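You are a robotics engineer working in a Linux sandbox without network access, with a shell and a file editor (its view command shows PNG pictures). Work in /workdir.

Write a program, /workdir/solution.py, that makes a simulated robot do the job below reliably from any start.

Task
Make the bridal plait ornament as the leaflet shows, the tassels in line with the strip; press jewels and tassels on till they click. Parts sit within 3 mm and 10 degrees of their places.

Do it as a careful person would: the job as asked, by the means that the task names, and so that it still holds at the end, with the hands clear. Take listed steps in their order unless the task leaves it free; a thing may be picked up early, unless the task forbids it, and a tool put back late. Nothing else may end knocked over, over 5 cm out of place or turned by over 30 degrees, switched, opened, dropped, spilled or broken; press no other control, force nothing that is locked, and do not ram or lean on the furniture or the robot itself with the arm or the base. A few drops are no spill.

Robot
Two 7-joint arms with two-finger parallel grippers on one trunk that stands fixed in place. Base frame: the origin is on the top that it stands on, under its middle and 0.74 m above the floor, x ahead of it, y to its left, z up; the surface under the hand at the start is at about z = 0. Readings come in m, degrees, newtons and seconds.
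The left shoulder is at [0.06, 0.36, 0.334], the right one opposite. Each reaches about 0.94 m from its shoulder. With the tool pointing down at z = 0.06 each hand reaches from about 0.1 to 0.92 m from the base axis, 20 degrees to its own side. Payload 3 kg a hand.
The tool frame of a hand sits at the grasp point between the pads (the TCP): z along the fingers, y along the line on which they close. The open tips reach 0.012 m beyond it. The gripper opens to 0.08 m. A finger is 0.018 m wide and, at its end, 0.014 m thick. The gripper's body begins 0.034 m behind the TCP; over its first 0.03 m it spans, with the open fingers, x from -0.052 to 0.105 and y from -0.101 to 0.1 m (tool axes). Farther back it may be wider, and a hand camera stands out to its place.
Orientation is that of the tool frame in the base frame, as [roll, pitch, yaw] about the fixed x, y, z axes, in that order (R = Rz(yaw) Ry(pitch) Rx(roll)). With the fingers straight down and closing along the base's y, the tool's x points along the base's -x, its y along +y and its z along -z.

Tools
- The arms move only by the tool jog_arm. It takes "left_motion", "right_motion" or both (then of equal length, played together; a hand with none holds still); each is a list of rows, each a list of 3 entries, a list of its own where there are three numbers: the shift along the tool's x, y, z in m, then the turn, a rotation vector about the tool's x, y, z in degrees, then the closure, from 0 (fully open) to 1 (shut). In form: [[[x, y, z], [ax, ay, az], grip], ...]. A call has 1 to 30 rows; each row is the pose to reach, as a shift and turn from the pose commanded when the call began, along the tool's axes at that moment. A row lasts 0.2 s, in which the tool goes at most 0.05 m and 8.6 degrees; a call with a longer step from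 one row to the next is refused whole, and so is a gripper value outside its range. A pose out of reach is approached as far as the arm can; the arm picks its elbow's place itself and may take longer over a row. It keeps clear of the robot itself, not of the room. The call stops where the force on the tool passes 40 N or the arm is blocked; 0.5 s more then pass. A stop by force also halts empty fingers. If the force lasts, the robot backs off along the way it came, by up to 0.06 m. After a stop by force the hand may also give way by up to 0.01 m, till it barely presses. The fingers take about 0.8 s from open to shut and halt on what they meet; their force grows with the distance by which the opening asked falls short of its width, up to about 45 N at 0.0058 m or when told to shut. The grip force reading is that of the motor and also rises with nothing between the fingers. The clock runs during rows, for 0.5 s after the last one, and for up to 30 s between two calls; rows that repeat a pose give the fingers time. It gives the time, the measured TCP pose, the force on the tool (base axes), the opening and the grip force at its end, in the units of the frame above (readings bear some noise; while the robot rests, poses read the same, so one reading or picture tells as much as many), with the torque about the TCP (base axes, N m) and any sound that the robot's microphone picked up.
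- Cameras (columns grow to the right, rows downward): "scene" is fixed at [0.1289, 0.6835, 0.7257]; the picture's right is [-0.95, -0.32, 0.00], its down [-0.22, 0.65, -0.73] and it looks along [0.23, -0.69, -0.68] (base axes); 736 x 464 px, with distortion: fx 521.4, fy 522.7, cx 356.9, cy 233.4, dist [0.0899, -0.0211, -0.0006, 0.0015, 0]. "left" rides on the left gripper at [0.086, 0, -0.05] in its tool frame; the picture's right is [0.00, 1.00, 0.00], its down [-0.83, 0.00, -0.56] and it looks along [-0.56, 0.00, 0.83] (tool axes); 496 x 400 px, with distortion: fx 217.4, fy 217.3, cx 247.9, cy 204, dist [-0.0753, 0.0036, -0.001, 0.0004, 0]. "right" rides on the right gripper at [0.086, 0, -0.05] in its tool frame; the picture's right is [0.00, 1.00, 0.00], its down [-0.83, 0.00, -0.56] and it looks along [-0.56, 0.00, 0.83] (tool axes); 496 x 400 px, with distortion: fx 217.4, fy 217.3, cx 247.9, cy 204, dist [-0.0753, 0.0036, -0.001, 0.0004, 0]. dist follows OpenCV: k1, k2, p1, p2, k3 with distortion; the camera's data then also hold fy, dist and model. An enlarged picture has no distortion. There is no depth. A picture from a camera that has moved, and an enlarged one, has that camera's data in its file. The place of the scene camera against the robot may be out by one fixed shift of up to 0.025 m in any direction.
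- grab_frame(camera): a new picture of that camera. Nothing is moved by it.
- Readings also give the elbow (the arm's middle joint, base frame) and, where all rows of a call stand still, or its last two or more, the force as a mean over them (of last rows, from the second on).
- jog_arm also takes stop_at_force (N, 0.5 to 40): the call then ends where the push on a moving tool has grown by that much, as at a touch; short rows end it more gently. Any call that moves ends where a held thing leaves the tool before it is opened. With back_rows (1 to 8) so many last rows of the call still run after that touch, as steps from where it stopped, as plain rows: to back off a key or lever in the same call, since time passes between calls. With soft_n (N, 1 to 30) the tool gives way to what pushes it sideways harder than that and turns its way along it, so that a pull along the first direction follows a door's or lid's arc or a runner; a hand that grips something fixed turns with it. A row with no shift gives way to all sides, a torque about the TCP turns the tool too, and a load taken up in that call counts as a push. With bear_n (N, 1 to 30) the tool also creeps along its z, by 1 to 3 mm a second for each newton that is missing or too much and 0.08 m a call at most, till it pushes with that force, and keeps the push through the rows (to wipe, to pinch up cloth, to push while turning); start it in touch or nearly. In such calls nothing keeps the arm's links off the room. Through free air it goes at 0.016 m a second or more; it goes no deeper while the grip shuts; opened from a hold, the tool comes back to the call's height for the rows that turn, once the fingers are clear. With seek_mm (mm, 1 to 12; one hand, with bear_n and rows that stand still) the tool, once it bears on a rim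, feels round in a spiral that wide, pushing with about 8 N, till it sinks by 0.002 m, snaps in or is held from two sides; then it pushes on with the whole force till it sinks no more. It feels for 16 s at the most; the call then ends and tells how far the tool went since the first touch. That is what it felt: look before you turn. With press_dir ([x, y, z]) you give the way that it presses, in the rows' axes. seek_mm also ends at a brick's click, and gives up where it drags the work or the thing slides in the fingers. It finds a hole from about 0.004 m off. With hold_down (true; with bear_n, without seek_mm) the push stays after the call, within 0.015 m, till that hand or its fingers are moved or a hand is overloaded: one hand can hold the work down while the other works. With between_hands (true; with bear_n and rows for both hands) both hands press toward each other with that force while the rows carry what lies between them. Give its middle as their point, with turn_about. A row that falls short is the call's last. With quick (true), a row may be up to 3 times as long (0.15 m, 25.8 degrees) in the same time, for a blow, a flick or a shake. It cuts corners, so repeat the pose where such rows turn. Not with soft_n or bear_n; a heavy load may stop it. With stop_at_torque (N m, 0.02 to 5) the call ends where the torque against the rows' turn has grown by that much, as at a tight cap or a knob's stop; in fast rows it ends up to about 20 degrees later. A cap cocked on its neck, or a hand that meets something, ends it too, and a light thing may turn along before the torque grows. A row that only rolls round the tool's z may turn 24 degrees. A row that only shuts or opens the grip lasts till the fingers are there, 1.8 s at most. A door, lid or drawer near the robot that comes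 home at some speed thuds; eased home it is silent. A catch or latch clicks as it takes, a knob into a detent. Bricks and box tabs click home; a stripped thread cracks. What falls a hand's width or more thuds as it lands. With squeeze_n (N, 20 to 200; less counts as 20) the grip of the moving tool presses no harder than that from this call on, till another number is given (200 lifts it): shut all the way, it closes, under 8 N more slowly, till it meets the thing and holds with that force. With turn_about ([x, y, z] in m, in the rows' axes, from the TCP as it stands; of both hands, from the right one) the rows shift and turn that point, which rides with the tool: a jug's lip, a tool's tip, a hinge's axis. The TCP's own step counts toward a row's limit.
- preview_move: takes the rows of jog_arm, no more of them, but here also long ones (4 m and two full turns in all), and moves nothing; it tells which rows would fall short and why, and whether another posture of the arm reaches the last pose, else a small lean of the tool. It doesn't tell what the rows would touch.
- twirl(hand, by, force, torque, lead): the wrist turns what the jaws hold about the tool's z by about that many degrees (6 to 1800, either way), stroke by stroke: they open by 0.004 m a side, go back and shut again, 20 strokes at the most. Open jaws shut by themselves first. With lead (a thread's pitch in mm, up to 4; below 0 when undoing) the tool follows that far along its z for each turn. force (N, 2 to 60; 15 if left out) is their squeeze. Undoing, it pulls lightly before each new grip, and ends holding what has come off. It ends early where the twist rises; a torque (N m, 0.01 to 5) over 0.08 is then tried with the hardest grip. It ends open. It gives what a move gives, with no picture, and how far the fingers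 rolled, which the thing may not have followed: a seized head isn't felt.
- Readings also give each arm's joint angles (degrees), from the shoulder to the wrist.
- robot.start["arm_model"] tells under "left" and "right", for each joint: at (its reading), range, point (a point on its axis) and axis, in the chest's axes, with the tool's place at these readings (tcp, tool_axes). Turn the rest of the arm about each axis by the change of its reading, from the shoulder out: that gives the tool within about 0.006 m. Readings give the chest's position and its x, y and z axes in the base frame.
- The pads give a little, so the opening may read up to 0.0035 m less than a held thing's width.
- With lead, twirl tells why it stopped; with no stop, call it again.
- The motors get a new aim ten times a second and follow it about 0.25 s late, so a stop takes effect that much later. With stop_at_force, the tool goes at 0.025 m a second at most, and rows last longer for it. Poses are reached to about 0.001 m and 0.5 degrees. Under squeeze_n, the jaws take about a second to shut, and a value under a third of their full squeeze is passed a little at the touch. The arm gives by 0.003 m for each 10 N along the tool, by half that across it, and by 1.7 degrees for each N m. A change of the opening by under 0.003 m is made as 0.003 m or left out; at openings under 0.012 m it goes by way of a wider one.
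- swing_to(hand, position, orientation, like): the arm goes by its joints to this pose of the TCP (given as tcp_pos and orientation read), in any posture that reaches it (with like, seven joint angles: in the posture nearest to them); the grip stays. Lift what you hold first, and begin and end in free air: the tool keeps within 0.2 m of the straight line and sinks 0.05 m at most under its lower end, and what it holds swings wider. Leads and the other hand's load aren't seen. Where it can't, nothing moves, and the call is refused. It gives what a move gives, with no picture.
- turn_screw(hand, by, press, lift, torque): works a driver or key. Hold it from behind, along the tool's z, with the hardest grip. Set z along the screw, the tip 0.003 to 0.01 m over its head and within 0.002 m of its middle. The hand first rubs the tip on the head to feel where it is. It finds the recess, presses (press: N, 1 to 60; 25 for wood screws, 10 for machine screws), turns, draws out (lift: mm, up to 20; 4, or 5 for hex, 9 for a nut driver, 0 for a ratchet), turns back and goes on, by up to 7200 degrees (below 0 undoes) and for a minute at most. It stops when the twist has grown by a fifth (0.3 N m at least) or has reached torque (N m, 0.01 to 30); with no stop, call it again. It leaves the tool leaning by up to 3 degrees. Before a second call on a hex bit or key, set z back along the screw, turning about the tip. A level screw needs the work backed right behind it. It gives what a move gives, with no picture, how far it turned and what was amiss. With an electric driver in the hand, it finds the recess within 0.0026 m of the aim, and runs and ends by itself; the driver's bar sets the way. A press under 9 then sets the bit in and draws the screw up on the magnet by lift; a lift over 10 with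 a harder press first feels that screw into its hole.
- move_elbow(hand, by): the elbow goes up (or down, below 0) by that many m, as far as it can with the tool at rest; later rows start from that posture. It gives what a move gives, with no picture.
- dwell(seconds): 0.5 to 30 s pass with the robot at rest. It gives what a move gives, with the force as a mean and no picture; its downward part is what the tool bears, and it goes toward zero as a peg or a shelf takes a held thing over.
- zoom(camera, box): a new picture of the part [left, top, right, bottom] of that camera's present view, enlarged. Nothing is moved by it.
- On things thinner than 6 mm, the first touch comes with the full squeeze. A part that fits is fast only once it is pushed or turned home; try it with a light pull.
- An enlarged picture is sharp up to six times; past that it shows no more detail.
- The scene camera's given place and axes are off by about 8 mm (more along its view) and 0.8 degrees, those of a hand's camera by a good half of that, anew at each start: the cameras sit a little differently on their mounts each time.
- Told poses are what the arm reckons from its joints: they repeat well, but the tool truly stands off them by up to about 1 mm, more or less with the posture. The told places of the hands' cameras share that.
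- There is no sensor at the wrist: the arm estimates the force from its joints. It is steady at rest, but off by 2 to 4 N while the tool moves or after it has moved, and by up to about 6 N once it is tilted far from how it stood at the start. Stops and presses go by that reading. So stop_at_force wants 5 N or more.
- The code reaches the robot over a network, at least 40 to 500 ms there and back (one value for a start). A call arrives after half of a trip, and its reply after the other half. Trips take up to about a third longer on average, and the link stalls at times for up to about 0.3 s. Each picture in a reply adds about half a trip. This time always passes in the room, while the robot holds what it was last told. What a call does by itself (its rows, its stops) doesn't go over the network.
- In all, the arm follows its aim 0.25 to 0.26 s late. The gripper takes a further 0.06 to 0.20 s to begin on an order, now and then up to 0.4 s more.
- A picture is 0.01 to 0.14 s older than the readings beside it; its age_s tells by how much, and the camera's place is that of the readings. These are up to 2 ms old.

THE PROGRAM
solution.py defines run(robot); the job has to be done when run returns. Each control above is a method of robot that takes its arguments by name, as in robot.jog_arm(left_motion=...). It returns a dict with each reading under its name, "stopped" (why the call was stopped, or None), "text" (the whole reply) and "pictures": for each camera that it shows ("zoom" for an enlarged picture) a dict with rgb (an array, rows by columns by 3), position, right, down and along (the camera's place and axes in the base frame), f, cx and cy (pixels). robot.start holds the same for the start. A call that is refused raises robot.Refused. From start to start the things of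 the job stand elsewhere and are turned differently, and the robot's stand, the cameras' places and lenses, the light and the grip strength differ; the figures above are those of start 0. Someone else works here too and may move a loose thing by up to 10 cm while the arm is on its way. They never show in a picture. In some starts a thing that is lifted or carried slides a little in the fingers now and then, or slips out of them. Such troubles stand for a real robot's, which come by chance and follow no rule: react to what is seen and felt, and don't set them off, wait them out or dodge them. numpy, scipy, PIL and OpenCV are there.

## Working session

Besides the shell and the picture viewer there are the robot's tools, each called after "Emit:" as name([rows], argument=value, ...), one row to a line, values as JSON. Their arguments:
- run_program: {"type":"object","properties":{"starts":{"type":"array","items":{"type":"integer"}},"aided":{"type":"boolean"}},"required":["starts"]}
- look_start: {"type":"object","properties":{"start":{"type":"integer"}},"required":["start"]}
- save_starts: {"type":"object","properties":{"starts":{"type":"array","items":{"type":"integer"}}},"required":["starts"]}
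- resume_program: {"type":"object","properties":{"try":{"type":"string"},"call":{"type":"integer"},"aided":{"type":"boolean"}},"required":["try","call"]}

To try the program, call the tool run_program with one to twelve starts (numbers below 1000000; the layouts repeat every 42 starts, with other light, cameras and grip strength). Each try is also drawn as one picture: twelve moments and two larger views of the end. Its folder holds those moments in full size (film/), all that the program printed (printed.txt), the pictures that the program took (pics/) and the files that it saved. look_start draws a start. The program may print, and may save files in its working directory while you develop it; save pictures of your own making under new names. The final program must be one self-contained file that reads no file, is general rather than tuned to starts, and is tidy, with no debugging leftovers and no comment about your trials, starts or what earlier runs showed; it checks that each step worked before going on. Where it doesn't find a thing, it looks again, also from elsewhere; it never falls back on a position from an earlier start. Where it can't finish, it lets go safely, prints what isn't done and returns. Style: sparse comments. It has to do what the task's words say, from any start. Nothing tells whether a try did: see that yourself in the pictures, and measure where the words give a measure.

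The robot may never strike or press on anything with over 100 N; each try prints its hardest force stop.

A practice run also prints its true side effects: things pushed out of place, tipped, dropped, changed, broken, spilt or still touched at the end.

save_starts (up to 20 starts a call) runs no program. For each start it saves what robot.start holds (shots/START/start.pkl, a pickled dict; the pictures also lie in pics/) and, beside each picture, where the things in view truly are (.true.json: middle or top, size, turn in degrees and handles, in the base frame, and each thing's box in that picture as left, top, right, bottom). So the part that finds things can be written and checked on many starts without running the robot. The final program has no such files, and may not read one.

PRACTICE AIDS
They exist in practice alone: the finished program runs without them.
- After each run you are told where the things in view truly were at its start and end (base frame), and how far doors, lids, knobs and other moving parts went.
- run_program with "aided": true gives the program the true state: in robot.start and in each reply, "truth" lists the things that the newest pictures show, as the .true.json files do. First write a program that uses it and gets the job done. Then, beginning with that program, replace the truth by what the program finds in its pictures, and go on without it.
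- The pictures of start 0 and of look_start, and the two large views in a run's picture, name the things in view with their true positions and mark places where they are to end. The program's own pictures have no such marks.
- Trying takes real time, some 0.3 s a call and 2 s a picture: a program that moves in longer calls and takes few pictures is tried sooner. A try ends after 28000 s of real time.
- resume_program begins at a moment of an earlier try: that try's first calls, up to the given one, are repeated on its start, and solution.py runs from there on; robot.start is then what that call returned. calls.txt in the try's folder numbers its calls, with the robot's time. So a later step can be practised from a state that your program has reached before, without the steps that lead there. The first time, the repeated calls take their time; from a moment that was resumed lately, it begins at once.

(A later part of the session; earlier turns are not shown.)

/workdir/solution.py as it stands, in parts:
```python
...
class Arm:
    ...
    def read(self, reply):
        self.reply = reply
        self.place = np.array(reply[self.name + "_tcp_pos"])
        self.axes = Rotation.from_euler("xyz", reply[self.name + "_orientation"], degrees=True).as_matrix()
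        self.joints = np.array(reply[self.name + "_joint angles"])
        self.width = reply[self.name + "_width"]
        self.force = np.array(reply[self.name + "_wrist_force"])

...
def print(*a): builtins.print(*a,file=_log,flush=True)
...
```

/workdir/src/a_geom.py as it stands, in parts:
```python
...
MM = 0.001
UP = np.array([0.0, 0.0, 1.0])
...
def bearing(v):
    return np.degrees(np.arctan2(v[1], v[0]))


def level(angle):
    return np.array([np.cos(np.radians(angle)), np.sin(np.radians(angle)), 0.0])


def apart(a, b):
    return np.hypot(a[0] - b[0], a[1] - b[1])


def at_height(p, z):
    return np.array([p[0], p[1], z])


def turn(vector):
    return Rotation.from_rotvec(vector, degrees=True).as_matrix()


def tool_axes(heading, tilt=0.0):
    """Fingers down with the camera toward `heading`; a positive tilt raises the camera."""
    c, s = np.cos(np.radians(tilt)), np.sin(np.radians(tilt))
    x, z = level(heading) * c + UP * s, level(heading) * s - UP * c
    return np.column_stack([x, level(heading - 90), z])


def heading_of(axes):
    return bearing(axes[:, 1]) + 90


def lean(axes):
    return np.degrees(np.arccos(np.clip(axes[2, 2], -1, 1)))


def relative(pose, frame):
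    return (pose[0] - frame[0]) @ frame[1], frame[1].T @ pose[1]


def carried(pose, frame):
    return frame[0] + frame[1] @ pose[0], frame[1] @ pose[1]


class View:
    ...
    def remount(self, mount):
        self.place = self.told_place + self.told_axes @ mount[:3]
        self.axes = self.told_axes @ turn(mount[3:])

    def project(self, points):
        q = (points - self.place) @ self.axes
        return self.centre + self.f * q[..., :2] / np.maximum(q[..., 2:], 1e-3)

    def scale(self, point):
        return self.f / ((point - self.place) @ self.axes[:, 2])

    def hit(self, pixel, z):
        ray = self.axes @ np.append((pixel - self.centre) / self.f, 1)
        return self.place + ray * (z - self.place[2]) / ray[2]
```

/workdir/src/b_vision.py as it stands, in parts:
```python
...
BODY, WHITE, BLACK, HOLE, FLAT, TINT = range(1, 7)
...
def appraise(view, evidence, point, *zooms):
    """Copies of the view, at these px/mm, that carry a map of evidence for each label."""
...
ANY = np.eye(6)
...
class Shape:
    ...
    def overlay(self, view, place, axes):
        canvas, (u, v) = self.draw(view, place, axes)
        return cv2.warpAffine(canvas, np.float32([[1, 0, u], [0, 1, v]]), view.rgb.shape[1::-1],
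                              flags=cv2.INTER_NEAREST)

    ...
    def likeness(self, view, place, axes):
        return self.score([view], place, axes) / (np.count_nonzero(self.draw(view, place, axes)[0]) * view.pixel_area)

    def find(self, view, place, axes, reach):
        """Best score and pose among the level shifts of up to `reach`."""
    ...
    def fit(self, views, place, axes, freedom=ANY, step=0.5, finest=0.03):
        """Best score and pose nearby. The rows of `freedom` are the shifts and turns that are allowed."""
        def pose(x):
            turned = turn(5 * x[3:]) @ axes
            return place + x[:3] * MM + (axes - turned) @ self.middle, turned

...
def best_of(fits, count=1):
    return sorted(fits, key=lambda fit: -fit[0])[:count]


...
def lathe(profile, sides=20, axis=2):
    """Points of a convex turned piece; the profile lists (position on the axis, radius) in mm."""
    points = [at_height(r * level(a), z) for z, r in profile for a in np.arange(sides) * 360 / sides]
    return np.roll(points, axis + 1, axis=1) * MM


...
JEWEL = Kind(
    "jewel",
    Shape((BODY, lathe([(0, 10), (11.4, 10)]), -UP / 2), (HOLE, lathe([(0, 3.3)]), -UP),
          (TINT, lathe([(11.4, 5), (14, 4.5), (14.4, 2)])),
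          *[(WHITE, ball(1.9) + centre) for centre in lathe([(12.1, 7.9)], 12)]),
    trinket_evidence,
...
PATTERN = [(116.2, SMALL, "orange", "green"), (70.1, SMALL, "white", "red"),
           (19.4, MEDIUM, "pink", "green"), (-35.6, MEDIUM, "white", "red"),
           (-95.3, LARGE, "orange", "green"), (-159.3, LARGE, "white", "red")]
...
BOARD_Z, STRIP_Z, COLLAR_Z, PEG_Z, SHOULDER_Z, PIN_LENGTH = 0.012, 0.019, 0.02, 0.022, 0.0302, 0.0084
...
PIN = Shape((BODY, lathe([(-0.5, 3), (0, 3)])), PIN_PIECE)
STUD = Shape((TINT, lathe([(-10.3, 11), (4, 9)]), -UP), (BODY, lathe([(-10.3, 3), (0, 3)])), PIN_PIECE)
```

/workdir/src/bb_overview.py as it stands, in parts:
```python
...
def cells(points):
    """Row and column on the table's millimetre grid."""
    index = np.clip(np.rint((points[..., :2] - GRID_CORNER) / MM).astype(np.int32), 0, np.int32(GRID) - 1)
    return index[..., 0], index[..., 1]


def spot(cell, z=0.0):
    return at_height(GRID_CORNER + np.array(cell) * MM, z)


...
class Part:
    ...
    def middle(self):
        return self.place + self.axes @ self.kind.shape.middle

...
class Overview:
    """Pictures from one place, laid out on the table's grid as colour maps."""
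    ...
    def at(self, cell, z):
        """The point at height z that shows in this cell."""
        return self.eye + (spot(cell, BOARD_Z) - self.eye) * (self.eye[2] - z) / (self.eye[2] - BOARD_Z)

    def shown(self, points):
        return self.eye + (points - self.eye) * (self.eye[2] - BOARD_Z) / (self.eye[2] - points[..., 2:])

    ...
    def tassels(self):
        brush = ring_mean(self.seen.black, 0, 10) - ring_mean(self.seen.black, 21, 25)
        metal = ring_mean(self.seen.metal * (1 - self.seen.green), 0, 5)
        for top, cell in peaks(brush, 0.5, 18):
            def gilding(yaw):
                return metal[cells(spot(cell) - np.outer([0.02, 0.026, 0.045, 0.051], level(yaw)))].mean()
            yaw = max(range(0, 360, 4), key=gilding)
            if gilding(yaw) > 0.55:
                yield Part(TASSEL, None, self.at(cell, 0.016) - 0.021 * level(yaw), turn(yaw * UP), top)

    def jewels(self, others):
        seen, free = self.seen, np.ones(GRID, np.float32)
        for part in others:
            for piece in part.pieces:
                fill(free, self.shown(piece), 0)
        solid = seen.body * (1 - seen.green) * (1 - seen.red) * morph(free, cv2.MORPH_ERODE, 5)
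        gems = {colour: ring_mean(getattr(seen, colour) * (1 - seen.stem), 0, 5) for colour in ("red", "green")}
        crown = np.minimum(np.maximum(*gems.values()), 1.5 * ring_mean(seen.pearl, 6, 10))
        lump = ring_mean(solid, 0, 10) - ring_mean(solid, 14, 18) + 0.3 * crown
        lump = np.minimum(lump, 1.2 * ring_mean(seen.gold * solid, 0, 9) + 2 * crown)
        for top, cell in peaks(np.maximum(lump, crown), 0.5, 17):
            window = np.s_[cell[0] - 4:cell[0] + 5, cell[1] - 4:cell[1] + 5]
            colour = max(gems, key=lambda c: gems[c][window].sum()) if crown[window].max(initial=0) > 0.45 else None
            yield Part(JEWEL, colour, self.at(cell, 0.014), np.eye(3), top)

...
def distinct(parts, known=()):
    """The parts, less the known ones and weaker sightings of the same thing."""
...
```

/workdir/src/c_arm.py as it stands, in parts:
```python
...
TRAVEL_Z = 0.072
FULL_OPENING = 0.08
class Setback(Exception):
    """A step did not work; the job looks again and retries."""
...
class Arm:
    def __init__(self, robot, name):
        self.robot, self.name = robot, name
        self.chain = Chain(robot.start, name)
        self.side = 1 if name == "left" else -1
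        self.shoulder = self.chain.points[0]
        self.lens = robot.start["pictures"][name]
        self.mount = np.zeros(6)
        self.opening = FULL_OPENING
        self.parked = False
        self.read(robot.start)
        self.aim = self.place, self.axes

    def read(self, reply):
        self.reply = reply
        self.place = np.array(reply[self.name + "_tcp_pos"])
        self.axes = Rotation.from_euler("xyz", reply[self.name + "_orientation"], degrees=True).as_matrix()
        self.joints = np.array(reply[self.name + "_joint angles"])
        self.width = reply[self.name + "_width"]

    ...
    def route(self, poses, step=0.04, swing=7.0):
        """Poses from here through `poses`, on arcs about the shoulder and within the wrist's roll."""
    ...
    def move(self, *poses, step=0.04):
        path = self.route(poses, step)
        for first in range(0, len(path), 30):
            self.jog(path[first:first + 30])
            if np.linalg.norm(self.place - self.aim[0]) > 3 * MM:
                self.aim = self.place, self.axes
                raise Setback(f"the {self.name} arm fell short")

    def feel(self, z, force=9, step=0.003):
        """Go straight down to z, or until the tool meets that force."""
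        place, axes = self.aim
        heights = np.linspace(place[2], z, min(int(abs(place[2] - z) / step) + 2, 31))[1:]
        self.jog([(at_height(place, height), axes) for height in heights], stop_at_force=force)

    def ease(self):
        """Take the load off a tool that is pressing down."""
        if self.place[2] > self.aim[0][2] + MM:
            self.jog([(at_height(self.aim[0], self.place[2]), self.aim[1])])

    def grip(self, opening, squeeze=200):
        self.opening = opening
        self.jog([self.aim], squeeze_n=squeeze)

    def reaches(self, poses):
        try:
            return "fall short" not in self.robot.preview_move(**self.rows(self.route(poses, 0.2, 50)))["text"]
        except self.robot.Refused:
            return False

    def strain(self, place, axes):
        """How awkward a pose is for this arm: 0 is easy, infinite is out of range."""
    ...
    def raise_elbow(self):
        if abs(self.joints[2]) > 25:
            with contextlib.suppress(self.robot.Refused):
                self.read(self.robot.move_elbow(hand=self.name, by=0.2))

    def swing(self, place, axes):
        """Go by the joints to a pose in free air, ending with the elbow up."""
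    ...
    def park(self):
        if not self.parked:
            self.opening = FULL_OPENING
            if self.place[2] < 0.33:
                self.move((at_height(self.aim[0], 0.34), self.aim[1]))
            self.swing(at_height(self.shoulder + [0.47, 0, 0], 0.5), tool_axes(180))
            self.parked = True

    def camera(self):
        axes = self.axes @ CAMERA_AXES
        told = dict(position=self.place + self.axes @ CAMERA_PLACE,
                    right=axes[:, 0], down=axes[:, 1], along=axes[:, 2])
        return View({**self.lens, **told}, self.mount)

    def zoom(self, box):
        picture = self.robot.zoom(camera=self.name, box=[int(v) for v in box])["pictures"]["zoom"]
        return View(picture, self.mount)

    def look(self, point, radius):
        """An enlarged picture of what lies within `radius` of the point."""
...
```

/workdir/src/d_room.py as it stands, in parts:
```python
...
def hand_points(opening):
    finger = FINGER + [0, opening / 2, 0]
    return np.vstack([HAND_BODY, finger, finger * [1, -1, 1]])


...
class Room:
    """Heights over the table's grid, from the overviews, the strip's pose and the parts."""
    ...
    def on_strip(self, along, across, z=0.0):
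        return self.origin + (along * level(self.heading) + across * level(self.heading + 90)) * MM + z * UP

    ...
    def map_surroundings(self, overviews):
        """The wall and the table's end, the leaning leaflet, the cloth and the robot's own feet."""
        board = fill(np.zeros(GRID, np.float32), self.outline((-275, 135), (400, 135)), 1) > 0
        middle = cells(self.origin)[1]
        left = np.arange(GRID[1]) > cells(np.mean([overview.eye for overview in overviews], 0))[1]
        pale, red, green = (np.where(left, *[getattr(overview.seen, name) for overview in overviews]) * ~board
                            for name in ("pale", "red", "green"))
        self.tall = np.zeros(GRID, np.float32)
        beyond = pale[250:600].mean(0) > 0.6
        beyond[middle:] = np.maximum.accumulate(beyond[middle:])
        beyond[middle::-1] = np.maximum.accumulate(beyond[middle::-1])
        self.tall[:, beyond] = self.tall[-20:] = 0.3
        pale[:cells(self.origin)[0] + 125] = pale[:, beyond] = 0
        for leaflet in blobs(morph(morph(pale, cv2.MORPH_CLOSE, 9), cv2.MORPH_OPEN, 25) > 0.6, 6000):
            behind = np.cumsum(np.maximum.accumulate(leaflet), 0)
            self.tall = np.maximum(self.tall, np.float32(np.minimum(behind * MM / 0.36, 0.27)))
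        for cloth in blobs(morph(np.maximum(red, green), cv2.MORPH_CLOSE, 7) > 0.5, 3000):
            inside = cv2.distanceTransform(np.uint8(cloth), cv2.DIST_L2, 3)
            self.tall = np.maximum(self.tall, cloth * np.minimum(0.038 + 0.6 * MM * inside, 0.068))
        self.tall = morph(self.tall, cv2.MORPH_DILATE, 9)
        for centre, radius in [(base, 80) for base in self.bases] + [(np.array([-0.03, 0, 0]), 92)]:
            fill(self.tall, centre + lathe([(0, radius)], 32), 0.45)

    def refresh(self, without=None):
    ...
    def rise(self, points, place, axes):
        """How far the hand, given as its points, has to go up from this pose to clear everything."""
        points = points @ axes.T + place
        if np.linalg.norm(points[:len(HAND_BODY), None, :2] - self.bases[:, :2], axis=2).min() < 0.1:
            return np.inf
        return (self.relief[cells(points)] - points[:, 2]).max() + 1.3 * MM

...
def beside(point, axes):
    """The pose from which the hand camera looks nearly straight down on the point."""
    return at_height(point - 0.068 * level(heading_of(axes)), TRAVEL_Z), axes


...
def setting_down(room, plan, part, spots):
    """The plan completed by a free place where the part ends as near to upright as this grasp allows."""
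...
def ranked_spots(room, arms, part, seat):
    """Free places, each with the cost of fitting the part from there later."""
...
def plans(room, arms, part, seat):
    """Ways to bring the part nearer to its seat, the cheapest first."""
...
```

View /workdir/dev/t.png

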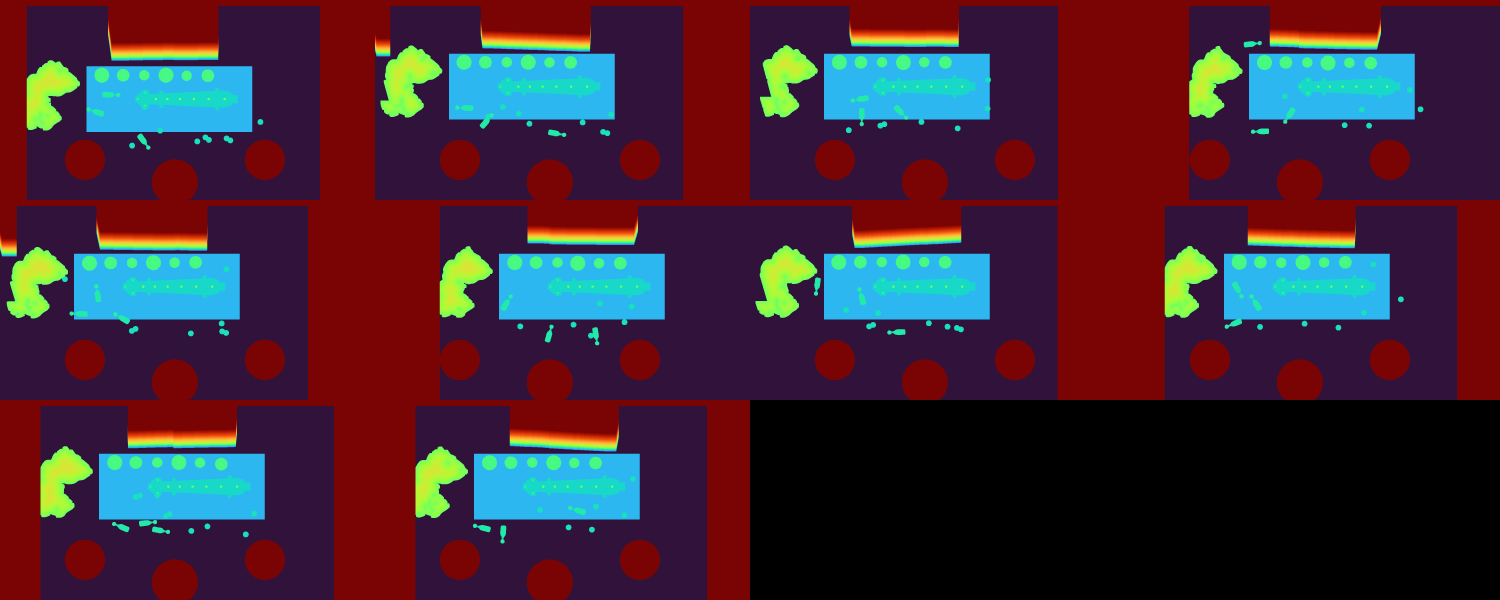

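```bash
cd /workdir && python - <<'E'
s=open('src/bb_overview.py').read()
s=s.replace('''    def shown(self''','''    def lying_at(self, cell):
        """The middle of a small part that shows in this cell, on the board or on the table."""
        around = self.seen.blue[cells(spot(cell) + lathe([(0, 20)]))]
        return self.at(cell, 0.009 + BOARD_Z * (around.mean() > 0.45))

    def shown(self''').replace("self.at(cell, 0.016)","self.lying_at(cell)").replace("self.at(cell, 0.014)","self.lying_at(cell)")
open('src/bb_overview.py','w').write(s)
s=open('src/d_room.py').read()
s=s.replace("self.tall[:, beyond] = self.tall[-20:] = 0.3","self.tall[:, beyond] = self.tall[-20:] = self.tall[:, :70] = 0.3")
open('src/d_room.py','w').write(s)
E
cat > src/e_job.py <<'E'

# ---------------------------------------------------------------- the job

TILES = [(u, v, u + 156, v + 140) for u in (40, 170, 300) for v in (0, 138)]
VIEWPOINTS = [(0.38, 0.2), (0.46, 0.16), (0.36, 0.12), (0.44, 0.27)]
CALIBRATION_POSES = [(60, 0, 0.03, 0.09), (0, 25, 0.06, 0.1), (-30, 0, 0, 0.06), (-100, 0, 0.06, 0.07),
                     (-170, 0, 0.02, 0.09), (-170, 20, 0.03, 0.06)]


class Lost(Setback):
    """A part is not where it was last seen."""


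class Job:
    def __init__(self, robot):
        self.arms = [Arm(robot, "left"), Arm(robot, "right")]
        self.room = Room(self.arms)
        self.arm = self.part = self.held = None
        self.viewpoints = itertools.cycle(VIEWPOINTS)

    # -- moving

    def way(self, pose, *then):
        """Way points to the pose that keep clear of the room and that the arm can follow, or None."""
        arm, (here, axes) = self.arm, self.arm.aim
        points = hand_points(max(arm.opening, arm.width))
        if self.held:
            points = np.vstack([points, self.part.kind.shape.points @ self.held[1].T + self.held[0]])
        upright = [tool_axes(heading_of(a)) for a in (axes, pose[1])]
        for z, via in itertools.product((TRAVEL_Z, 0.11), ([], upright)):
            start, end = at_height(here, max(here[2], z)), at_height(pose[0], max(pose[0][2], z))
            way = [(start, axes), *[(arm.home(z)[0], a) for a in via], (end, pose[1])]
            crossing = arm.route(way, 0.02)[len(arm.route(way[:1], 0.02)):]
            if all(self.room.rise(points, *p) < 0 and arm.strain(*p) < np.inf for p in crossing):
                if arm.reaches([*way, pose, *then]):
                    return [*way, pose]
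        return None

    def follow(self, way):
        if not way:
            raise Setback("no free way")
        self.arm.move(*way, step=0.025 if self.held else 0.04)
        self.arm.raise_elbow()

    def go(self, pose):
        self.follow(self.way(pose))

    def use(self, arm):
        """Bring this arm out and the other one out of the way."""
        if self.arm is arm:
            return
        if self.arm:
            self.go(self.arm.home(0.2))
            self.arm.park()
        self.arm = arm
        if arm:
            arm.swing(*arm.home(0.34))
            arm.move(arm.home(0.14))

    # -- looking

    def overlook(self):
        self.use(None)
        (x, y), views = next(self.viewpoints), []
        for arm in self.arms:
            arm.park()
        for arm in self.arms:
            arm.swing(np.array([x, y * arm.side, 0.34]), tool_axes(180, 20))
            views.append([arm.zoom(box) for box in TILES])
            arm.park()
        return views

    def take_stock(self, views):
        room, overviews = self.room, [Overview(tiles) for tiles in views]
        room.map_surroundings(overviews)
        parts = [part for arm, overview in zip(self.arms, overviews) for part in overview.parts(room.fitted)
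                 if part.middle[1] * arm.side > -0.04 and not room.tall[cells(part.middle)]]
        room.loose = distinct(parts)
        room.refresh()

    def prepare(self):
        """Find the strip, calibrate both hand cameras on its studs and list the parts."""
        room, views = self.room, self.overlook()
        overviews = [Overview(tiles) for tiles in views]
        strips = [strip for overview in overviews for strip in overview.strips()]
        if not strips:
            raise Setback("the strip is not in sight")
        room.origin, room.heading = strips[-1]
        room.map_surroundings(overviews)
        room.refresh()
        for arm, tiles in zip(self.arms, views):
            self.use(arm)
            self.calibrate()
            for view in tiles:
                view.remount(arm.mount)
        self.take_stock(views)

    def calibrate(self):
        arm, room, sights = self.arm, self.room, []
        studs = [entry[0] for entry in PATTERN]
        mid = min(range(1, 5), key=lambda i: abs(apart(room.on_strip(studs[i], 0), arm.shoulder) - 0.52))
        for roll, tilt, ahead, below in CALIBRATION_POSES:
            target = room.on_strip(studs[mid], 0, SHOULDER_Z)
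            outward = bearing(target - arm.shoulder)
            axes = tool_axes(180 + outward + arm.side * roll, tilt)
            ways = (self.way((target - axes @ [ahead, 0, below] + extra * level(outward), axes))
                    for extra in (0, 0.04, 0.08))
            if way := next(filter(None, ways), None):
                self.follow(way)
                nearest = sorted(studs, key=lambda along: apart(room.on_strip(along, 0), arm.camera().hit(
                    arm.camera().centre, SHOULDER_Z)))
                sights += [(along, *sight) for along in nearest[:3] for sight in self.sight_stud(along)]
        if len(sights) < 8:
            raise Setback("too few studs in sight")

        def errors(x):
            out = [x[:3] / 25, x[3:6] / 2.5]
            for along, view, pixel in sights:
                view.remount(np.append(x[:3] * MM, x[3:6]))
                stud = at_height(room.origin[:2] + x[6:8] * MM, SHOULDER_Z) + along * MM * level(room.heading + x[8])
                out.append((view.project(stud) - pixel) / (view.scale(stud) * MM))
            return np.concatenate(out)

        result = least_squares(errors, np.zeros(9), loss="soft_l1", f_scale=0.3)
        if np.percentile(np.abs(result.fun[6:]), 75) > 0.6:
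            raise Setback("the studs do not match")
        arm.mount = np.append(result.x[:3] * MM, result.x[3:6])
        room.origin, room.heading = room.origin + at_height(result.x[6:8], 0) * MM, room.heading + result.x[8]

    def sight_stud(self, along):
        stud = self.room.on_strip(along, 0, SHOULDER_Z)
        view = self.arm.look(stud, 0.032)
        coarse, fine = appraise(view, stud_evidence, stud, 2, 8)
        score, place, _ = STUD.fit([fine], *STUD.find(coarse, stud, np.eye(3), 0.02)[1:], ANY[:2])
        pixel = view.project(place)
        if score > 20 and min(*pixel, *(view.rgb.shape[1::-1] - pixel)) > 50:
            yield view, pixel

    def vantage(self, part, wish):
        """Go to where the part can be seen from two sides, near the tool axes wished for; give the second pose."""
        arm, options = self.arm, []
        for heading, tilt in itertools.product(heading_of(wish[1]) + np.arange(0, 360, 15), (0, 15, -15, 30, 42, 52, 58)):
            axes = tool_axes(heading, tilt)
            other = np.abs(axes - wish[1]).max()
            for back, z in ((0, 0.062), (0.03, 0.075), (0.06, 0.1)):
                near = at_height(wish[0] - back * level(heading), part.middle[2] + z)
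                far = at_height(part.middle - (back + 0.06) * level(heading), near[2] + 0.015)
                cost = max(arm.strain(near, axes), arm.strain(far, axes)) + other + (other > 0.01) + 60 * back
                options.append((cost, (far, axes), (near, axes)))
        hand = hand_points(FULL_OPENING)
        clear = (poses for cost, *poses in sorted(options, key=lambda option: option[0])
                 if cost < np.inf and all(self.room.rise(hand, *pose) < 0 for pose in poses))
        for far, near in itertools.islice(clear, 20):
            if way := self.way(far, near):
                self.follow(way)
                return near
        part.trouble[arm.name] += 4
        raise Setback("no view of the " + part.kind.name)

    def glance(self, part):
        radius = part.kind.shape.radius
        view = self.arm.look(part.middle, radius + 0.016)
        return (view, *appraise(view, part.kind.evidence, part.middle, 0.25 / radius ** 0.5, 0.7 / radius ** 0.5))

    def inspect(self, part, wish):
        self.arm.opening = FULL_OPENING
        near = self.vantage(part, wish)
        glances = [self.glance(part)]
        self.arm.move(near)
        glances.append(self.glance(part))
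        self.locate(part, glances, part.kind.rests)
        return glances

    def locate(self, part, glances, rests=()):
        """Fit the part's pose to the pictures, trying the ways it may rest besides the one believed."""
        shape, (views, coarse, fine) = part.kind.shape, zip(*glances)
        guesses = [shape.find(coarse[0], part.middle - axes @ shape.middle, axes, 0.012)
                   for axes in (part.axes, *rests)]
        fits = best_of([shape.fit(coarse, *guess[1:], ANY, 1, 0.25) for guess in guesses[:1] + best_of(guesses[1:], 6)], 2)
        if part.kind.name != "wreath":
            _, place, axes = fits[0]
            over = axes @ turn([180, 0, 0])
            fits.append((0, place + (axes - over) @ shape.middle, over))
        _, place, axes = best_of([shape.fit(fine, *fit[1:]) for fit in fits])[0]
        if min(shape.likeness(view, place, axes) for view in fine) < 0.5:
            raise Lost(f"the {part.kind.name} is not where it was")
        if lean(axes) < 6:
            ground = self.room.ground[cells(place + axes @ shape.middle + lathe([(0, 7)]))].max()
            place = at_height(place, ground) if abs(place[2] - ground) < 2.5 * MM else place
            _, place, axes = shape.fit(fine, place, turn(bearing(axes[:, 0]) * UP), ANY[[0, 1, 5]])
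        part.place, part.axes, part.score = place, axes, 1.0
        if part.kind is JEWEL:
            gems = [(view.seen, shape.overlay(view, place, axes) == TINT) for view in views]
            red, green = (sum(getattr(seen, c)[gem].sum() for seen, gem in gems) for c in ("red", "green"))
            if lean(axes) < 50:
                part.colour = "red" if red > green else "green"

    def look_around(self, point):
        """List anew the loose parts near the point."""
        arm, room = self.arm, self.room
        arm.opening = FULL_OPENING
        home, axes = arm.home(0.2)
        ways = (self.way((at_height(point + share * (home - point), 0.2) - 0.04 * axes[:, 0], axes))
                for share in (0, 0.3, 0.6, 1))
        self.follow(next(filter(None, ways), None))
        overview = Overview([arm.zoom((u, v, u + 150, v + 125)) for u in (100, 246) for v in (0, 122)])
        seen = [part for part in overview.parts(room.fitted)
                if apart(part.middle, point) < 0.13 and not room.tall[cells(part.middle)]]
        room.loose += distinct(seen, room.loose)
        room.refresh()

    # -- taking and placing

    def decide(self, part, seat):
        """Look at the part closely and go over it; give a plan that the arm in use can carry out."""
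        room = self.room
        plan = next(plans(room, self.arms, part, seat), None)
        easiest = min(self.arms, key=lambda arm: abs(apart(part.middle, arm.shoulder) - 0.57) + part.trouble[arm.name])
        self.use(plan.arm if plan else easiest)
        glances = self.inspect(part, plan.pick if plan else (part.middle, self.arm.axes))
        for _ in range(4):
            if self.on_stud(part, seat):
                return None
            for plan in itertools.islice(plans(room, self.arms, part, seat), 25):
                hover = at_height(plan.pick[0], part.middle[2] + 0.062), plan.pick[1]
                if plan.arm is not self.arm or (way := self.way(hover, plan.pick)):
                    break
            else:
                break
            if plan.arm is not self.arm:
                self.use(plan.arm)
                glances = self.inspect(part, plan.pick)
                continue
            if np.abs(self.arm.axes - hover[1]).max() < 0.2 and apart(self.arm.place, hover[0]) < 0.02:
                return plan
            self.follow(way)
            before = part.middle
            glances.append(self.glance(part))
            self.locate(part, glances)
            if np.linalg.norm(part.middle - before) < 0.7 * MM:
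                return plan
        part.trouble[self.arm.name] += 4
        raise Hemmed(f"no way to take the {part.kind.name}")

    def on_stud(self, part, seat):
        return (part.kind is seat.kind and part.colour == seat.colour and lean(part.axes) < 6
                and np.linalg.norm(part.place - self.room.on_strip(*seat.stud, seat.z)) < 2.5 * MM)

    def take(self, part, plan):
        arm, (place, axes) = self.arm, plan.pick
        arm.opening = plan.opening
        arm.move((at_height(place, arm.aim[0][2]), axes), (place + 0.026 * UP, axes), step=0.008)
        arm.feel(place[2], step=0.005)
        if arm.place[2] > place[2] + 2.5 * MM:
            raise Setback("the fingers met something")
        arm.grip(0, 20 if part.kind.name == "wreath" else 200)
        if abs(arm.width - plan.handle.width * MM) > 4 * MM:
            arm.grip(plan.opening)
            raise Setback(f"the grip on the {part.kind.name} failed")
        offset, held = relative((part.place, part.axes), (arm.place, arm.axes))
        centre = offset + held @ plan.handle.centre * MM
        closing = held[1].copy()
        closing[list(plan.handle.across)] = 0
        held = Rotation.align_vectors([[0, 1, 0]], [held @ closing])[0].as_matrix() @ held
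        self.held = centre * [1, 0, 1] - held @ plan.handle.centre * MM, held
        self.plan = plan
        self.first_hold = self.see_hold(self.held)
        arm.move((place + 0.015 * UP, axes), step=0.005)

    def see_hold(self, guess):
        """The held part's pose in the tool's frame, as the hand camera sees it."""
        arm, shape = self.arm, self.part.kind.shape
        self.part.place, self.part.axes = carried(guess, (arm.place, arm.axes))
        _, coarse, fine = self.glance(self.part)
        _, place, axes = shape.fit([fine], *shape.fit([coarse], self.part.place, self.part.axes, self.play(), 1, 0.25)[1:], self.play())
        self.like = shape.likeness(fine, place, axes)
        return relative((place, axes), (arm.place, arm.axes))

    def play(self):
        x, y, z = self.arm.axes.T
        return np.array([[*x, 0, 0, 0], [*y, 0, 0, 0], [*z, 0, 0, 0], [0, 0, 0, *y], [0, 0, 0, *self.part.axes[:, 2]]])

    def release(self):
        arm = self.arm
        arm.ease()
        self.part.place, self.part.axes = carried(self.held, (arm.place, arm.axes))
        self.held = None
        arm.grip(self.plan.opening)
        arm.move((arm.aim[0] + 0.012 * UP, arm.aim[1]), (at_height(arm.aim[0], TRAVEL_Z + 0.01), arm.aim[1]), step=0.02)
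        self.room.refresh()

    def set_down(self, seat):
        arm, room = self.arm, self.room
        self.part.place, self.part.axes = carried(self.held, arm.aim)
        spots = ranked_spots(room, self.arms, self.part, seat)
        for _ in range(12):
            plan = setting_down(room, self.plan._replace(pick=arm.aim), self.part, spots)
            if not plan:
                break
            if way := self.way((plan.drop[0] + 0.018 * UP, plan.drop[1]), plan.drop):
                self.follow(way)
                arm.feel(plan.drop[0][2])
                return self.release()
            spots = [entry for entry in spots if apart(entry[1], plan.drop[0]) > 0.04]
        raise Setback("no free place")

    def find_pin(self, seat):
        pin = self.room.on_strip(*seat.stud, seat.pin_z)
        coarse, fine = appraise(self.arm.look(pin, 0.02), stud_evidence, pin, 3, 10)
        shape = STUD if seat.kind.name == "wreath" else PIN
        score, place, _ = shape.fit([fine], *shape.find(coarse, pin, np.eye(3), 0.004)[1:], ANY[:2])
        if score < 12:
            raise Setback("the stud is not in sight")
        self.room.origin = self.room.origin + place - pin
        return score

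    def fit_on(self, seat):
        arm, room, part, axes = self.arm, self.room, self.part, self.plan.drop[1]
        self.go(beside(room.on_strip(*seat.stud), axes))
        self.find_pin(seat)
        home = room.on_strip(*seat.stud, seat.z) - axes @ self.held[0]
        tip = home[2] + seat.pin_z + PIN_LENGTH - seat.z
        arm.move((at_height(home, TRAVEL_Z), axes), (at_height(home, tip + 5 * MM), axes), step=0.025)
        self.see_hold(self.first_hold)
        if part.kind.name == "wreath":
            arm.feel(max(self.plan.drop[0][2], home[2] + MM))
            self.release()
            return
        arm.feel(home[2] - 0.012, 18, 0.0015)
        if "snap" not in arm.reply.get("heard", "") and arm.place[2] < tip - 2.5 * MM:
            arm.feel(home[2] - 0.016, 30, 0.0012)
        if "snap" not in arm.reply.get("heard", ""):
            raise Setback("no click")
        room.loose.remove(part)
        seat.part = part
        self.release()

    # -- the order of work

    def choose(self, seat):
        stud = self.room.on_strip(*seat.stud)
        parts = [part for part in self.room.loose if part.kind is seat.kind and part.colour in (seat.colour, None)]
        return min(parts, default=None, key=lambda part: apart(part.middle, stud) + (part.colour != seat.colour)
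                   + 3 * (part.score < 0.68) + min(part.trouble.values()) - (part is self.part))

    def advance(self, seat):
        """One step toward filling the seat: find its part, turn or move it, or fit it."""
        self.part = part = self.choose(seat)
        if not part:
            return self.take_stock(self.overlook())
        plan = self.decide(part, seat)
        if not plan:
            self.room.loose.remove(part)
            seat.part = part
            return
        self.take(part, plan)
        if plan.fits:
            self.fit_on(seat)
        else:
            self.set_down(seat)

    def recover(self, setback, seat):
        if self.held and self.arm.width > 5 * MM and "left the tool" not in str(setback):
            self.set_down(seat)
        elif self.held or isinstance(setback, Lost):
            point = self.arm.place if self.held else self.part.middle
            self.held = None
            self.room.loose.remove(self.part)
            self.look_around(point)

    def fill(self, seat):
        for _ in range(12):
            try:
                self.advance(seat)
            except Setback as setback:
                with contextlib.suppress(Setback):
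                    self.recover(setback, seat)
            if seat.part:
                return

    def run(self):
        self.prepare()
        for seat in self.room.seats:
            if not seat.below or seat.below.part:
                self.fill(seat)
        self.use(None)
        missing = [seat.name for seat in self.room.seats if not seat.part]
        print("Not done: " + ", ".join(missing) if missing else "The ornament is complete.")


class Hemmed(Setback):
    pass


def run(robot):
    Job(robot).run()
E
cat > dev/trace.py <<'E'

import builtins,time,pickle,traceback
_log=open('log.txt','w'); np.set_printoptions(suppress=True,precision=1,linewidth=200)
_T={'t':[],'time':0,'n':0,'pic':None,'t0':time.time()}; _D=open('trace.pkl','wb')
def log(*a): builtins.print(f"{_T['n']:3d} {_T['time']:4.0f}",*a,file=_log,flush=True)
class _Rb:
    def __init__(s,r): s.r=r; s.start=r.start; s.Refused=r.Refused
    def __getattr__(s,k):
        f=getattr(s.r,k)
        def g(**kw):
            _T['n']+=1
            try: d=f(**kw)
            except s.Refused as e: log('  REFUSED',k,str(e)[:150]); raise
            _T['time']=d.get('time_s',_T['time'])
            if k=='zoom':
                t=d.get('truth',[]); _T['t']=t['things'] if isinstance(t,dict) else t
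                p=dict(d['pictures']['zoom']); p['rgb']=cv2.imencode('.png',p['rgb'])[1]; _T['pic']=p
                st=[f.name for f in traceback.extract_stack() if f.name in ('overlook','calibrate','inspect','decide','see_hold','find_pin','look_around','check_seat')]
                J=_T['job']; P=J.part; a=[a for a in J.arms if a.name==kw['camera']][0]
                pickle.dump(dict(n=_T['n'],tag=st[-1] if st else '',pic=p,mount=a.mount,tool=(a.place,a.axes),truth=_T['t'],arm=a.name,part=P and (P.kind.name,P.kind.shape.radius,P.place,P.axes),strip=(J.room.origin,J.room.heading)),_D); _D.flush()
            if k=='preview_move' and 'fall short' in d['text']: log('    preview',d['text'][:130].replace('\n',' '))
            if d.get('heard'): log('    heard',d['heard'])
            if d.get('stopped'): a=_T['job'].arm; log('    stop',d['stopped'].split(': ',1)[-1][:60],a and np.array(d[a.name+'_tcp_pos'])*1000,a and d[a.name+'_wrist_force'])
            return d
        return g
def _err(part,pose=None):
    mid=part.middle if pose is None else pose[0]+pose[1]@part.kind.shape.middle
    T=[t for t in _T['t'] if part.kind.name in t['name']]
    if not T: return ''
    t=min(T,key=lambda t:np.linalg.norm(t['centre']-mid)); return f"| true-est {(t['centre']-mid)*1000} tilt {t['tilt']} yaw {t['yaw']}"
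def _pose(p): return f"{p[0]*1000} h{heading_of(p[1])%360:.0f} t{np.degrees(np.arctan2(p[1][2,0],-p[1][2,2])):.0f}"
def _hold(h): return f"{h[0]*1000} pitch {np.degrees(np.arctan2(h[1][0,2],-h[1][2,2])):.1f} yaw {bearing(h[1][:,0]):.0f}"
def _wrap(name,before=None,after=None):
    f=getattr(Job,name)
    def g(s,*a,**k):
        if before: log(before(s,*a))
        r=f(s,*a,**k)
        if after: log(after(s,r,*a))
        return r
    setattr(Job,name,g)
_wrap('calibrate',None,lambda s,r:f"cal {s.arm.name} {s.arm.mount*[1e3,1e3,1e3,1,1,1]} {s.room.origin*1000} {s.room.heading:.2f}")
_stock=lambda s,r,*a:"stock "+' '.join(f"{p.kind.name[0]}{str(p.colour)[0]}({p.middle[0]*1000:.0f},{p.middle[1]*1000:.0f}){p.score:.2f}" for p in s.room.loose)
_wrap('take_stock',None,_stock); _wrap('look_around',None,_stock)
_wrap('fill',lambda s,seat:f"== {seat.name}  (real {time.time()-_T['t0']:.0f} cpu {time.process_time():.0f})")
_wrap('locate',None,lambda s,r,p,*a:f"  loc {s.arm.name[0]} {p.colour} {p.place*1000} lean {lean(p.axes):.0f} yaw {bearing(p.axes[:,0]):.0f} {_err(p)}")
_wrap('take',lambda s,p,pl:f"  take {pl.cost:.1f} w{pl.handle.width} {_pose(pl.pick)} -> {'FIT' if pl.fits else 'RELAY'} {_pose(pl.drop)}",lambda s,r,*a:f"    width {s.arm.width*1000:.1f} held {_hold(s.held)} j{s.arm.joints.round()}")
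_wrap('see_hold',None,lambda s,r,*a:f"    sees {_hold(r)} {getattr(s,'like',0):.2f} {_err(s.part,carried(s.held,(s.arm.place,s.arm.axes)))}")
_wrap('find_pin',None,lambda s,r,seat:f"    pin {r} origin {s.room.origin[:2]*1000}")
_wrap('release',lambda s:f"    release {_pose((s.arm.place,s.arm.axes))} j{s.arm.joints.round()}")
_wrap('recover',lambda s,e,*a:f"  SETBACK {type(e).__name__} {str(e)[:110]} {_err(s.part) if s.part else ''}")
def run(robot):
    _T['job']=j=Job(_Rb(robot))
    try: j.run()
    except Exception: log(traceback.format_exc()); print('CRASH')
    log('END',f"real {time.time()-_T['t0']:.0f} cpu {time.process_time():.0f}",[s.name for s in j.room.seats if not s.part])
E
cat > mk.sh <<'E'
#!/bin/bash
cd /workdir; cat src/a_geom.py src/b_vision.py src/bb_overview.py src/c_arm.py src/d_room.py src/e_job.py > solution.py
[ "$1" = t ] && cat dev/trace.py >> solution.py
python -m py_compile solution.py && wc -l solution.py
E
chmod +x mk.sh; ./mk.sh t
```

```text
1387 solution.py
```

Emit:
run_program(starts=[0], aided=true)

```text
start 0: the program ran to its end; ended at 1539 s after 1264 calls; force stops 0; side effects: jade wreath1 broken; picture: runs/018_start0/film.png
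truly, at the start (base frame, m): large bud wreath middle [0.448, 0.087, 0.028], turned -90.0 degrees; large bud wreath middle [0.448, 0.342, 0.028], turned -59.0 degrees; medium bud wreath middle [0.448, -0.083, 0.028], turned -28.0 degrees; medium bud wreath middle [0.448, 0.257, 0.028], turned 3.0 degrees; small bud wreath middle [0.448, 0.002, 0.028], turned 34.0 degrees; small bud wreath middle [0.448, 0.172, 0.028], turned 65.0 degrees; jewel middle [0.355, -0.256, 0.019], turned -62.0 degrees; jewel middle [0.207, 0.26, 0.007], turned -75.0 degrees; jewel middle [0.229, -0.255, 0.019], turned -13.0 degrees; jewel middle [0.191, -0.032, 0.007], turned 76.0 degrees; jewel middle [0.254, 0.207, 0.019], turned -42.0 degrees; jewel middle [0.312, -0.245, 0.019], turned -130.0 degrees; tassel middle [0.18, 0.176, 0.01], turned -147.0 degrees; tassel middle [0.342, 0.333, 0.022], turned 101.0 degrees; tassel middle [0.235, 0.085, 0.022], turned 80.0 degrees; plait ornament leaflet middle [0.613, 0.08, 0.133], turned -94.0 degrees
truly, at the end (base frame, m): large bud wreath middle [0.354, -0.149, 0.035], turned 141.0 degrees; large bud wreath middle [0.353, -0.085, 0.025], turned -114.0 degrees; medium bud wreath middle [0.353, -0.026, 0.025], turned 47.0 degrees; medium bud wreath middle [0.352, 0.029, 0.025], turned 34.0 degrees; small bud wreath middle [0.353, 0.08, 0.025], turned 111.0 degrees; small bud wreath middle [0.352, 0.126, 0.025], turned 34.0 degrees; jewel middle [0.353, -0.025, 0.038], turned -47.0 degrees; jewel middle [0.207, 0.26, 0.007], turned -75.0 degrees; jewel middle [0.229, -0.255, 0.019], turned -13.0 degrees; jewel middle [0.353, 0.126, 0.038], turned 106.0 degrees; jewel middle [0.353, 0.08, 0.038], turned -58.0 degrees; jewel middle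 [0.353, 0.03, 0.038], turned -130.0 degrees; tassel middle [0.18, 0.176, 0.01], turned -147.0 degrees; tassel middle [0.341, 0.3, 0.022], turned 89.0 degrees; tassel middle [0.235, 0.085, 0.022], turned 80.0 degrees
Not done: white wreath on stud 6, green jewel on stud 5, red jewel on stud 6, tassel 1, tassel 2, tassel 3
```

```bash
cd /workdir && cut -c1-190 runs/018_start0/log.txt | head -70
```

```text
 53   50 cal left [ 4.6  1.1 11.4 -0.9  0.1 -0.1] [353.3  10.4   0. ] 90.04
 91   95 cal right [ 5.3 -4.   7.4 -0.6  0.3 -0. ] [352.6  10.1   0. ] 90.02
 91   95 stock ww(450,-83)1.24 wp(450,257)1.19 ww(450,86)1.14 wo(449,342)1.10 ww(449,3)1.04 tN(180,174)0.99 tN(233,75)0.99 tN(345,330)0.97 wo(450,171)0.95 jr(226,-258)0.93 jr(357,-258)0.93 j
 91   95 == orange wreath on stud 1  (real 86 cpu 9)
 96  105   loc r orange [447.5 172.   22. ] lean 0 yaw 2 | true-est [ 0.5  0.  -0. ] tilt 0 yaw 65.0
 97  105   take 0.3 w38 [447.5 172.   31. ] h315 t0 -> FIT [352.5 126.3  32.7] h285 t0
101  112     sees [9.9 0.6 3.7] pitch -5.6 yaw -55 0.76 | true-est [ 0.3 -0.2 -0. ] tilt 0 yaw 65.0
102  114     width 37.6 held [-0.1 -0.   8.9] pitch -0.0 yaw -47 j[ 48.  43.   7. 101.  -8.  37. -76.]
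105  117     pin 36.21944177180905 origin [352.4   9.7]
107  118     sees [ 39.1  -3.8 -15.2] pitch -20.0 yaw -122 0.54 | true-est [ 0.7 -0.  -0.1] tilt 0 yaw 35.0
108  121     release [352.3 125.5  32.4] h285 t0 j[ 57.  33.   2. 122.  -3.  25. -44.]
115  128   loc r orange [352.2 125.5  19. ] lean 0 yaw 2 | true-est [ 0.8  0.5 -0. ] tilt 0 yaw 34.0
115  128 == white wreath on stud 2  (real 119 cpu 11)
120  135   loc r white [448.3   2.   23. ] lean 9 yaw -5 | true-est [ 0.6 -0.  -1. ] tilt 0 yaw 34.0
123  138   loc r white [448.7   2.1  23.3] lean 11 yaw 6 | true-est [ 0.5 -0.1 -1.3] tilt 0 yaw 34.0
123  138   take 1.2 w38 [447.9   2.   31.9] h178 t0 -> FIT [352.6  80.7  34. ] h255 t9
127  144     sees [ 46.1   2.6 -25. ] pitch -1.7 yaw -121 0.69 | true-est [ 0.5 -0.2 -1.3] tilt 0 yaw 34.0
128  146     width 37.6 held [-0.9  0.   8.8] pitch 11.1 yaw 172 j[ 67.  30. -22. 129.  25.  25.  27.]
131  150     pin 32.70139114021313 origin [352.6   9.8]
133  152     sees [ 52.9  -0.  -34.2] pitch 22.8 yaw -106 0.20 | true-est [-0.2  0.  -1.1] tilt 9 yaw 111.0
134  155     release [353.   80.4  33.8] h255 t9 j[ 67.  31. -10. 124.   5.  34. -20.]
141  162   loc r white [352.6  78.9  19. ] lean 0 yaw -4 | true-est [ 0.4  0.1 -0. ] tilt 0 yaw 111.0
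141  162 == pink wreath on stud 3  (real 158 cpu 14)
146  167   loc r pink [447. 257.  22.] lean 0 yaw 2 | true-est [ 1. -0. -0.] tilt 0 yaw 3.0
149  170   loc r pink [447.4 257.2  22. ] lean 0 yaw 0 | true-est [ 0.6 -0.2 -0. ] tilt 0 yaw 3.0
149  170   take 0.4 w47 [447. 257.  31.] h225 t0 -> FIT [352.6  29.2  32.7] h255 t0
153  177     sees [ 48.3   4.4 -36.6] pitch 20.1 yaw -169 0.16 | true-est [ 0.6 -0.2 -0. ] tilt 0 yaw 3.0
154  179     width 46.7 held [-0.2 -0.   9.2] pitch 0.2 yaw -135 j[ 67.  54. -12.  79.  13.  48.   6.]
157  182     pin 36.64415182784765 origin [352.    9.1]
159  184     sees [ 61.5   4.8 -37.5] pitch -6.7 yaw 167 0.01 | true-est [ 0.3 -0.3 -1. ] tilt 0 yaw 33.0
160  187     release [352.   28.1  32.6] h255 t0 j[ 62.  26.  -7. 138.  11.  17. -30.]
167  193   loc r pink [352.1  28.4  19. ] lean 0 yaw -6 | true-est [ 0.9 -0.4 -0. ] tilt 0 yaw 33.0
167  193 == white wreath on stud 4  (real 193 cpu 16)
173  200   loc r white [447.8 -82.7  23.6] lean 8 yaw 12 | true-est [ 1.1 -0.3 -1.6] tilt 0 yaw -28.0
176  203   loc r white [448.3 -82.9  23.8] lean 11 yaw 15 | true-est [ 0.8 -0.2 -1.8] tilt 0 yaw -28.0
176  203   take 1.0 w47 [447.4 -82.7  32.6] h180 t0 -> FIT [352.3 -25.6  33.8] h255 t8
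180  210     sees [ 42.3   3.4 -23.5] pitch -6.6 yaw -172 0.77 | true-est [ 0.8  0.  -1.8] tilt 0 yaw -28.0
181  212     width 46.6 held [-0.6 -0.   8.8] pitch 10.9 yaw 165 j[ 50.  23. -12. 140.  15.  18.  25.]
184  215     pin 32.72696853428203 origin [352.4   9.4]
186  217     sees [ 47.4   0.3 -31.6] pitch 9.2 yaw -164 0.36 | true-est [ 0.4 -0.3 -2.3] tilt 8 yaw 47.0
187  220     release [352.8 -25.4  34.1] h255 t8 j[ 52.  22.  -2. 141.  -7.  24. -19.]
194  226   loc r white [352.7 -26.8  19. ] lean 0 yaw 5 | true-est [ 0.3 -0.2 -0. ] tilt 0 yaw 47.0
194  226 == orange wreath on stud 5  (real 229 cpu 18)
205  246   loc l orange [448.1 342.2  22. ] lean 0 yaw 1 | true-est [-0.1 -0.2 -0. ] tilt 0 yaw -59.0
206  246   take 0.4 w56 [448.1 342.2  31. ] h150 t0 -> FIT [352.5 -85.9  28. ] h90 t0
210  254   SETBACK Setback the grip on the wreath failed | true-est [-0.1 -0.2 -0. ] tilt 0 yaw -59.0
215  258   loc l orange [448.9 342.1  23.3] lean 6 yaw 2 | true-est [-0.2 -0.3 -1.3] tilt 0 yaw -59.0
216  258   take 0.9 w56 [448.5 342.2  32.3] h162 t0 -> FIT [352.6 -86.5  33.6] h105 t6
220  266     sees [ 39.1   3.7 -33.3] pitch 9.7 yaw 124 0.25 | true-est [-0.2 -0.1 -0.3] tilt 0 yaw -58.0
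221  268     width 55.3 held [-0.5  0.   8.8] pitch 6.0 yaw 160 j[ 23.  15. -15. 156.  23.  10. -32.]
225  278     pin 32.04553867078794 origin [353.    9.9]
227  280     sees [ 43.9   6.  -36.1] pitch 10.2 yaw 105 0.25 | true-est [-0.4  0.2 -0.5] tilt 6 yaw -115.0
228  282     release [353.4 -86.1  33.4] h105 t6 j[ 60.  31.  -2. 125.  -1.  30. -16.]
235  289   loc l orange [353. -85.  19.] lean 0 yaw -54 | true-est [-0. -0. -0.] tilt 0 yaw -115.0
235  289 == white wreath on stud 6  (real 294 cpu 20)
240  294   SETBACK Lost the wreath is not where it was | true-est [-2.5  1.  -0. ] tilt 0 yaw -90.0
246  297 stock tN(180,174)0.99 tN(233,75)0.99 tN(345,330)0.97 jr(226,-258)0.93 jr(357,-258)0.93 jg(313,-246)0.90 jr(255,206)0.89 jg(191,-36)0.87 jg(209,258)0.67 ww(448,87)1.04 jg(334,57)0.67
251  305   loc l white [448.9  87.1  24.1] lean 8 yaw 0 | true-est [-0.  -0.3 -2.1] tilt 0 yaw -90.0
252  305   take 0.8 w56 [448.5  87.2  33. ] h167 t0 -> FIT [ 353.3 -150.2   33.9] h105 t8
256  314     sees [ 43.9   2.5 -27.3] pitch -12.1 yaw 157 0.21 | true-est [-0.  -0.3 -2.1] tilt 0 yaw -92.0
257  316     width 55.3 held [-0.2 -0.   8.8] pitch 8.3 yaw 166 j[ 46.  22. -10. 141.  11.  18.  14.]
260  320     pin 31.374250655991702 origin [353.2  10. ]
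262  322     sees [ 44.    4.8 -28.7] pitch -6.8 yaw 153 0.49 | true-est [-0.3  0.3 -2.1] tilt 8 yaw -154.0
263  324     release [ 353.6 -150.2   33.5] h105 t8 j[ 58.  38.   2. 110.  -5.  40. -11.]
270  331   loc l white [ 352.7 -148.8   21.5] lean 6 yaw -4 | true-est [ 0.2 -0.8 -2.5] tilt 0 yaw -153.0
273  334   loc l white [ 353.  -149.1   21.1] lean 8 yaw -2 | true-est [ 0.1 -0.8 -2.1] tilt 0 yaw -153.0
273  334   take 0.6 w56 [ 352.8 -148.5   32.7] h84 t0 -> FIT [ 353.2 -150.1   33.1] h90 t6
277  341     sees [4.9 0.  9.9] pitch -2.5 yaw 77 0.81 | true-est [-0.  -0.8 -2.1] tilt 0 yaw -153.0
278  343     width 55.1 held [-0.3  0.  11.6] pitch 8.0 yaw 86 j[ 53.  34.   6. 118.  -7.  29. -31.]
281  345     pin 32.27583462462025 origin [353.   10.3]
```

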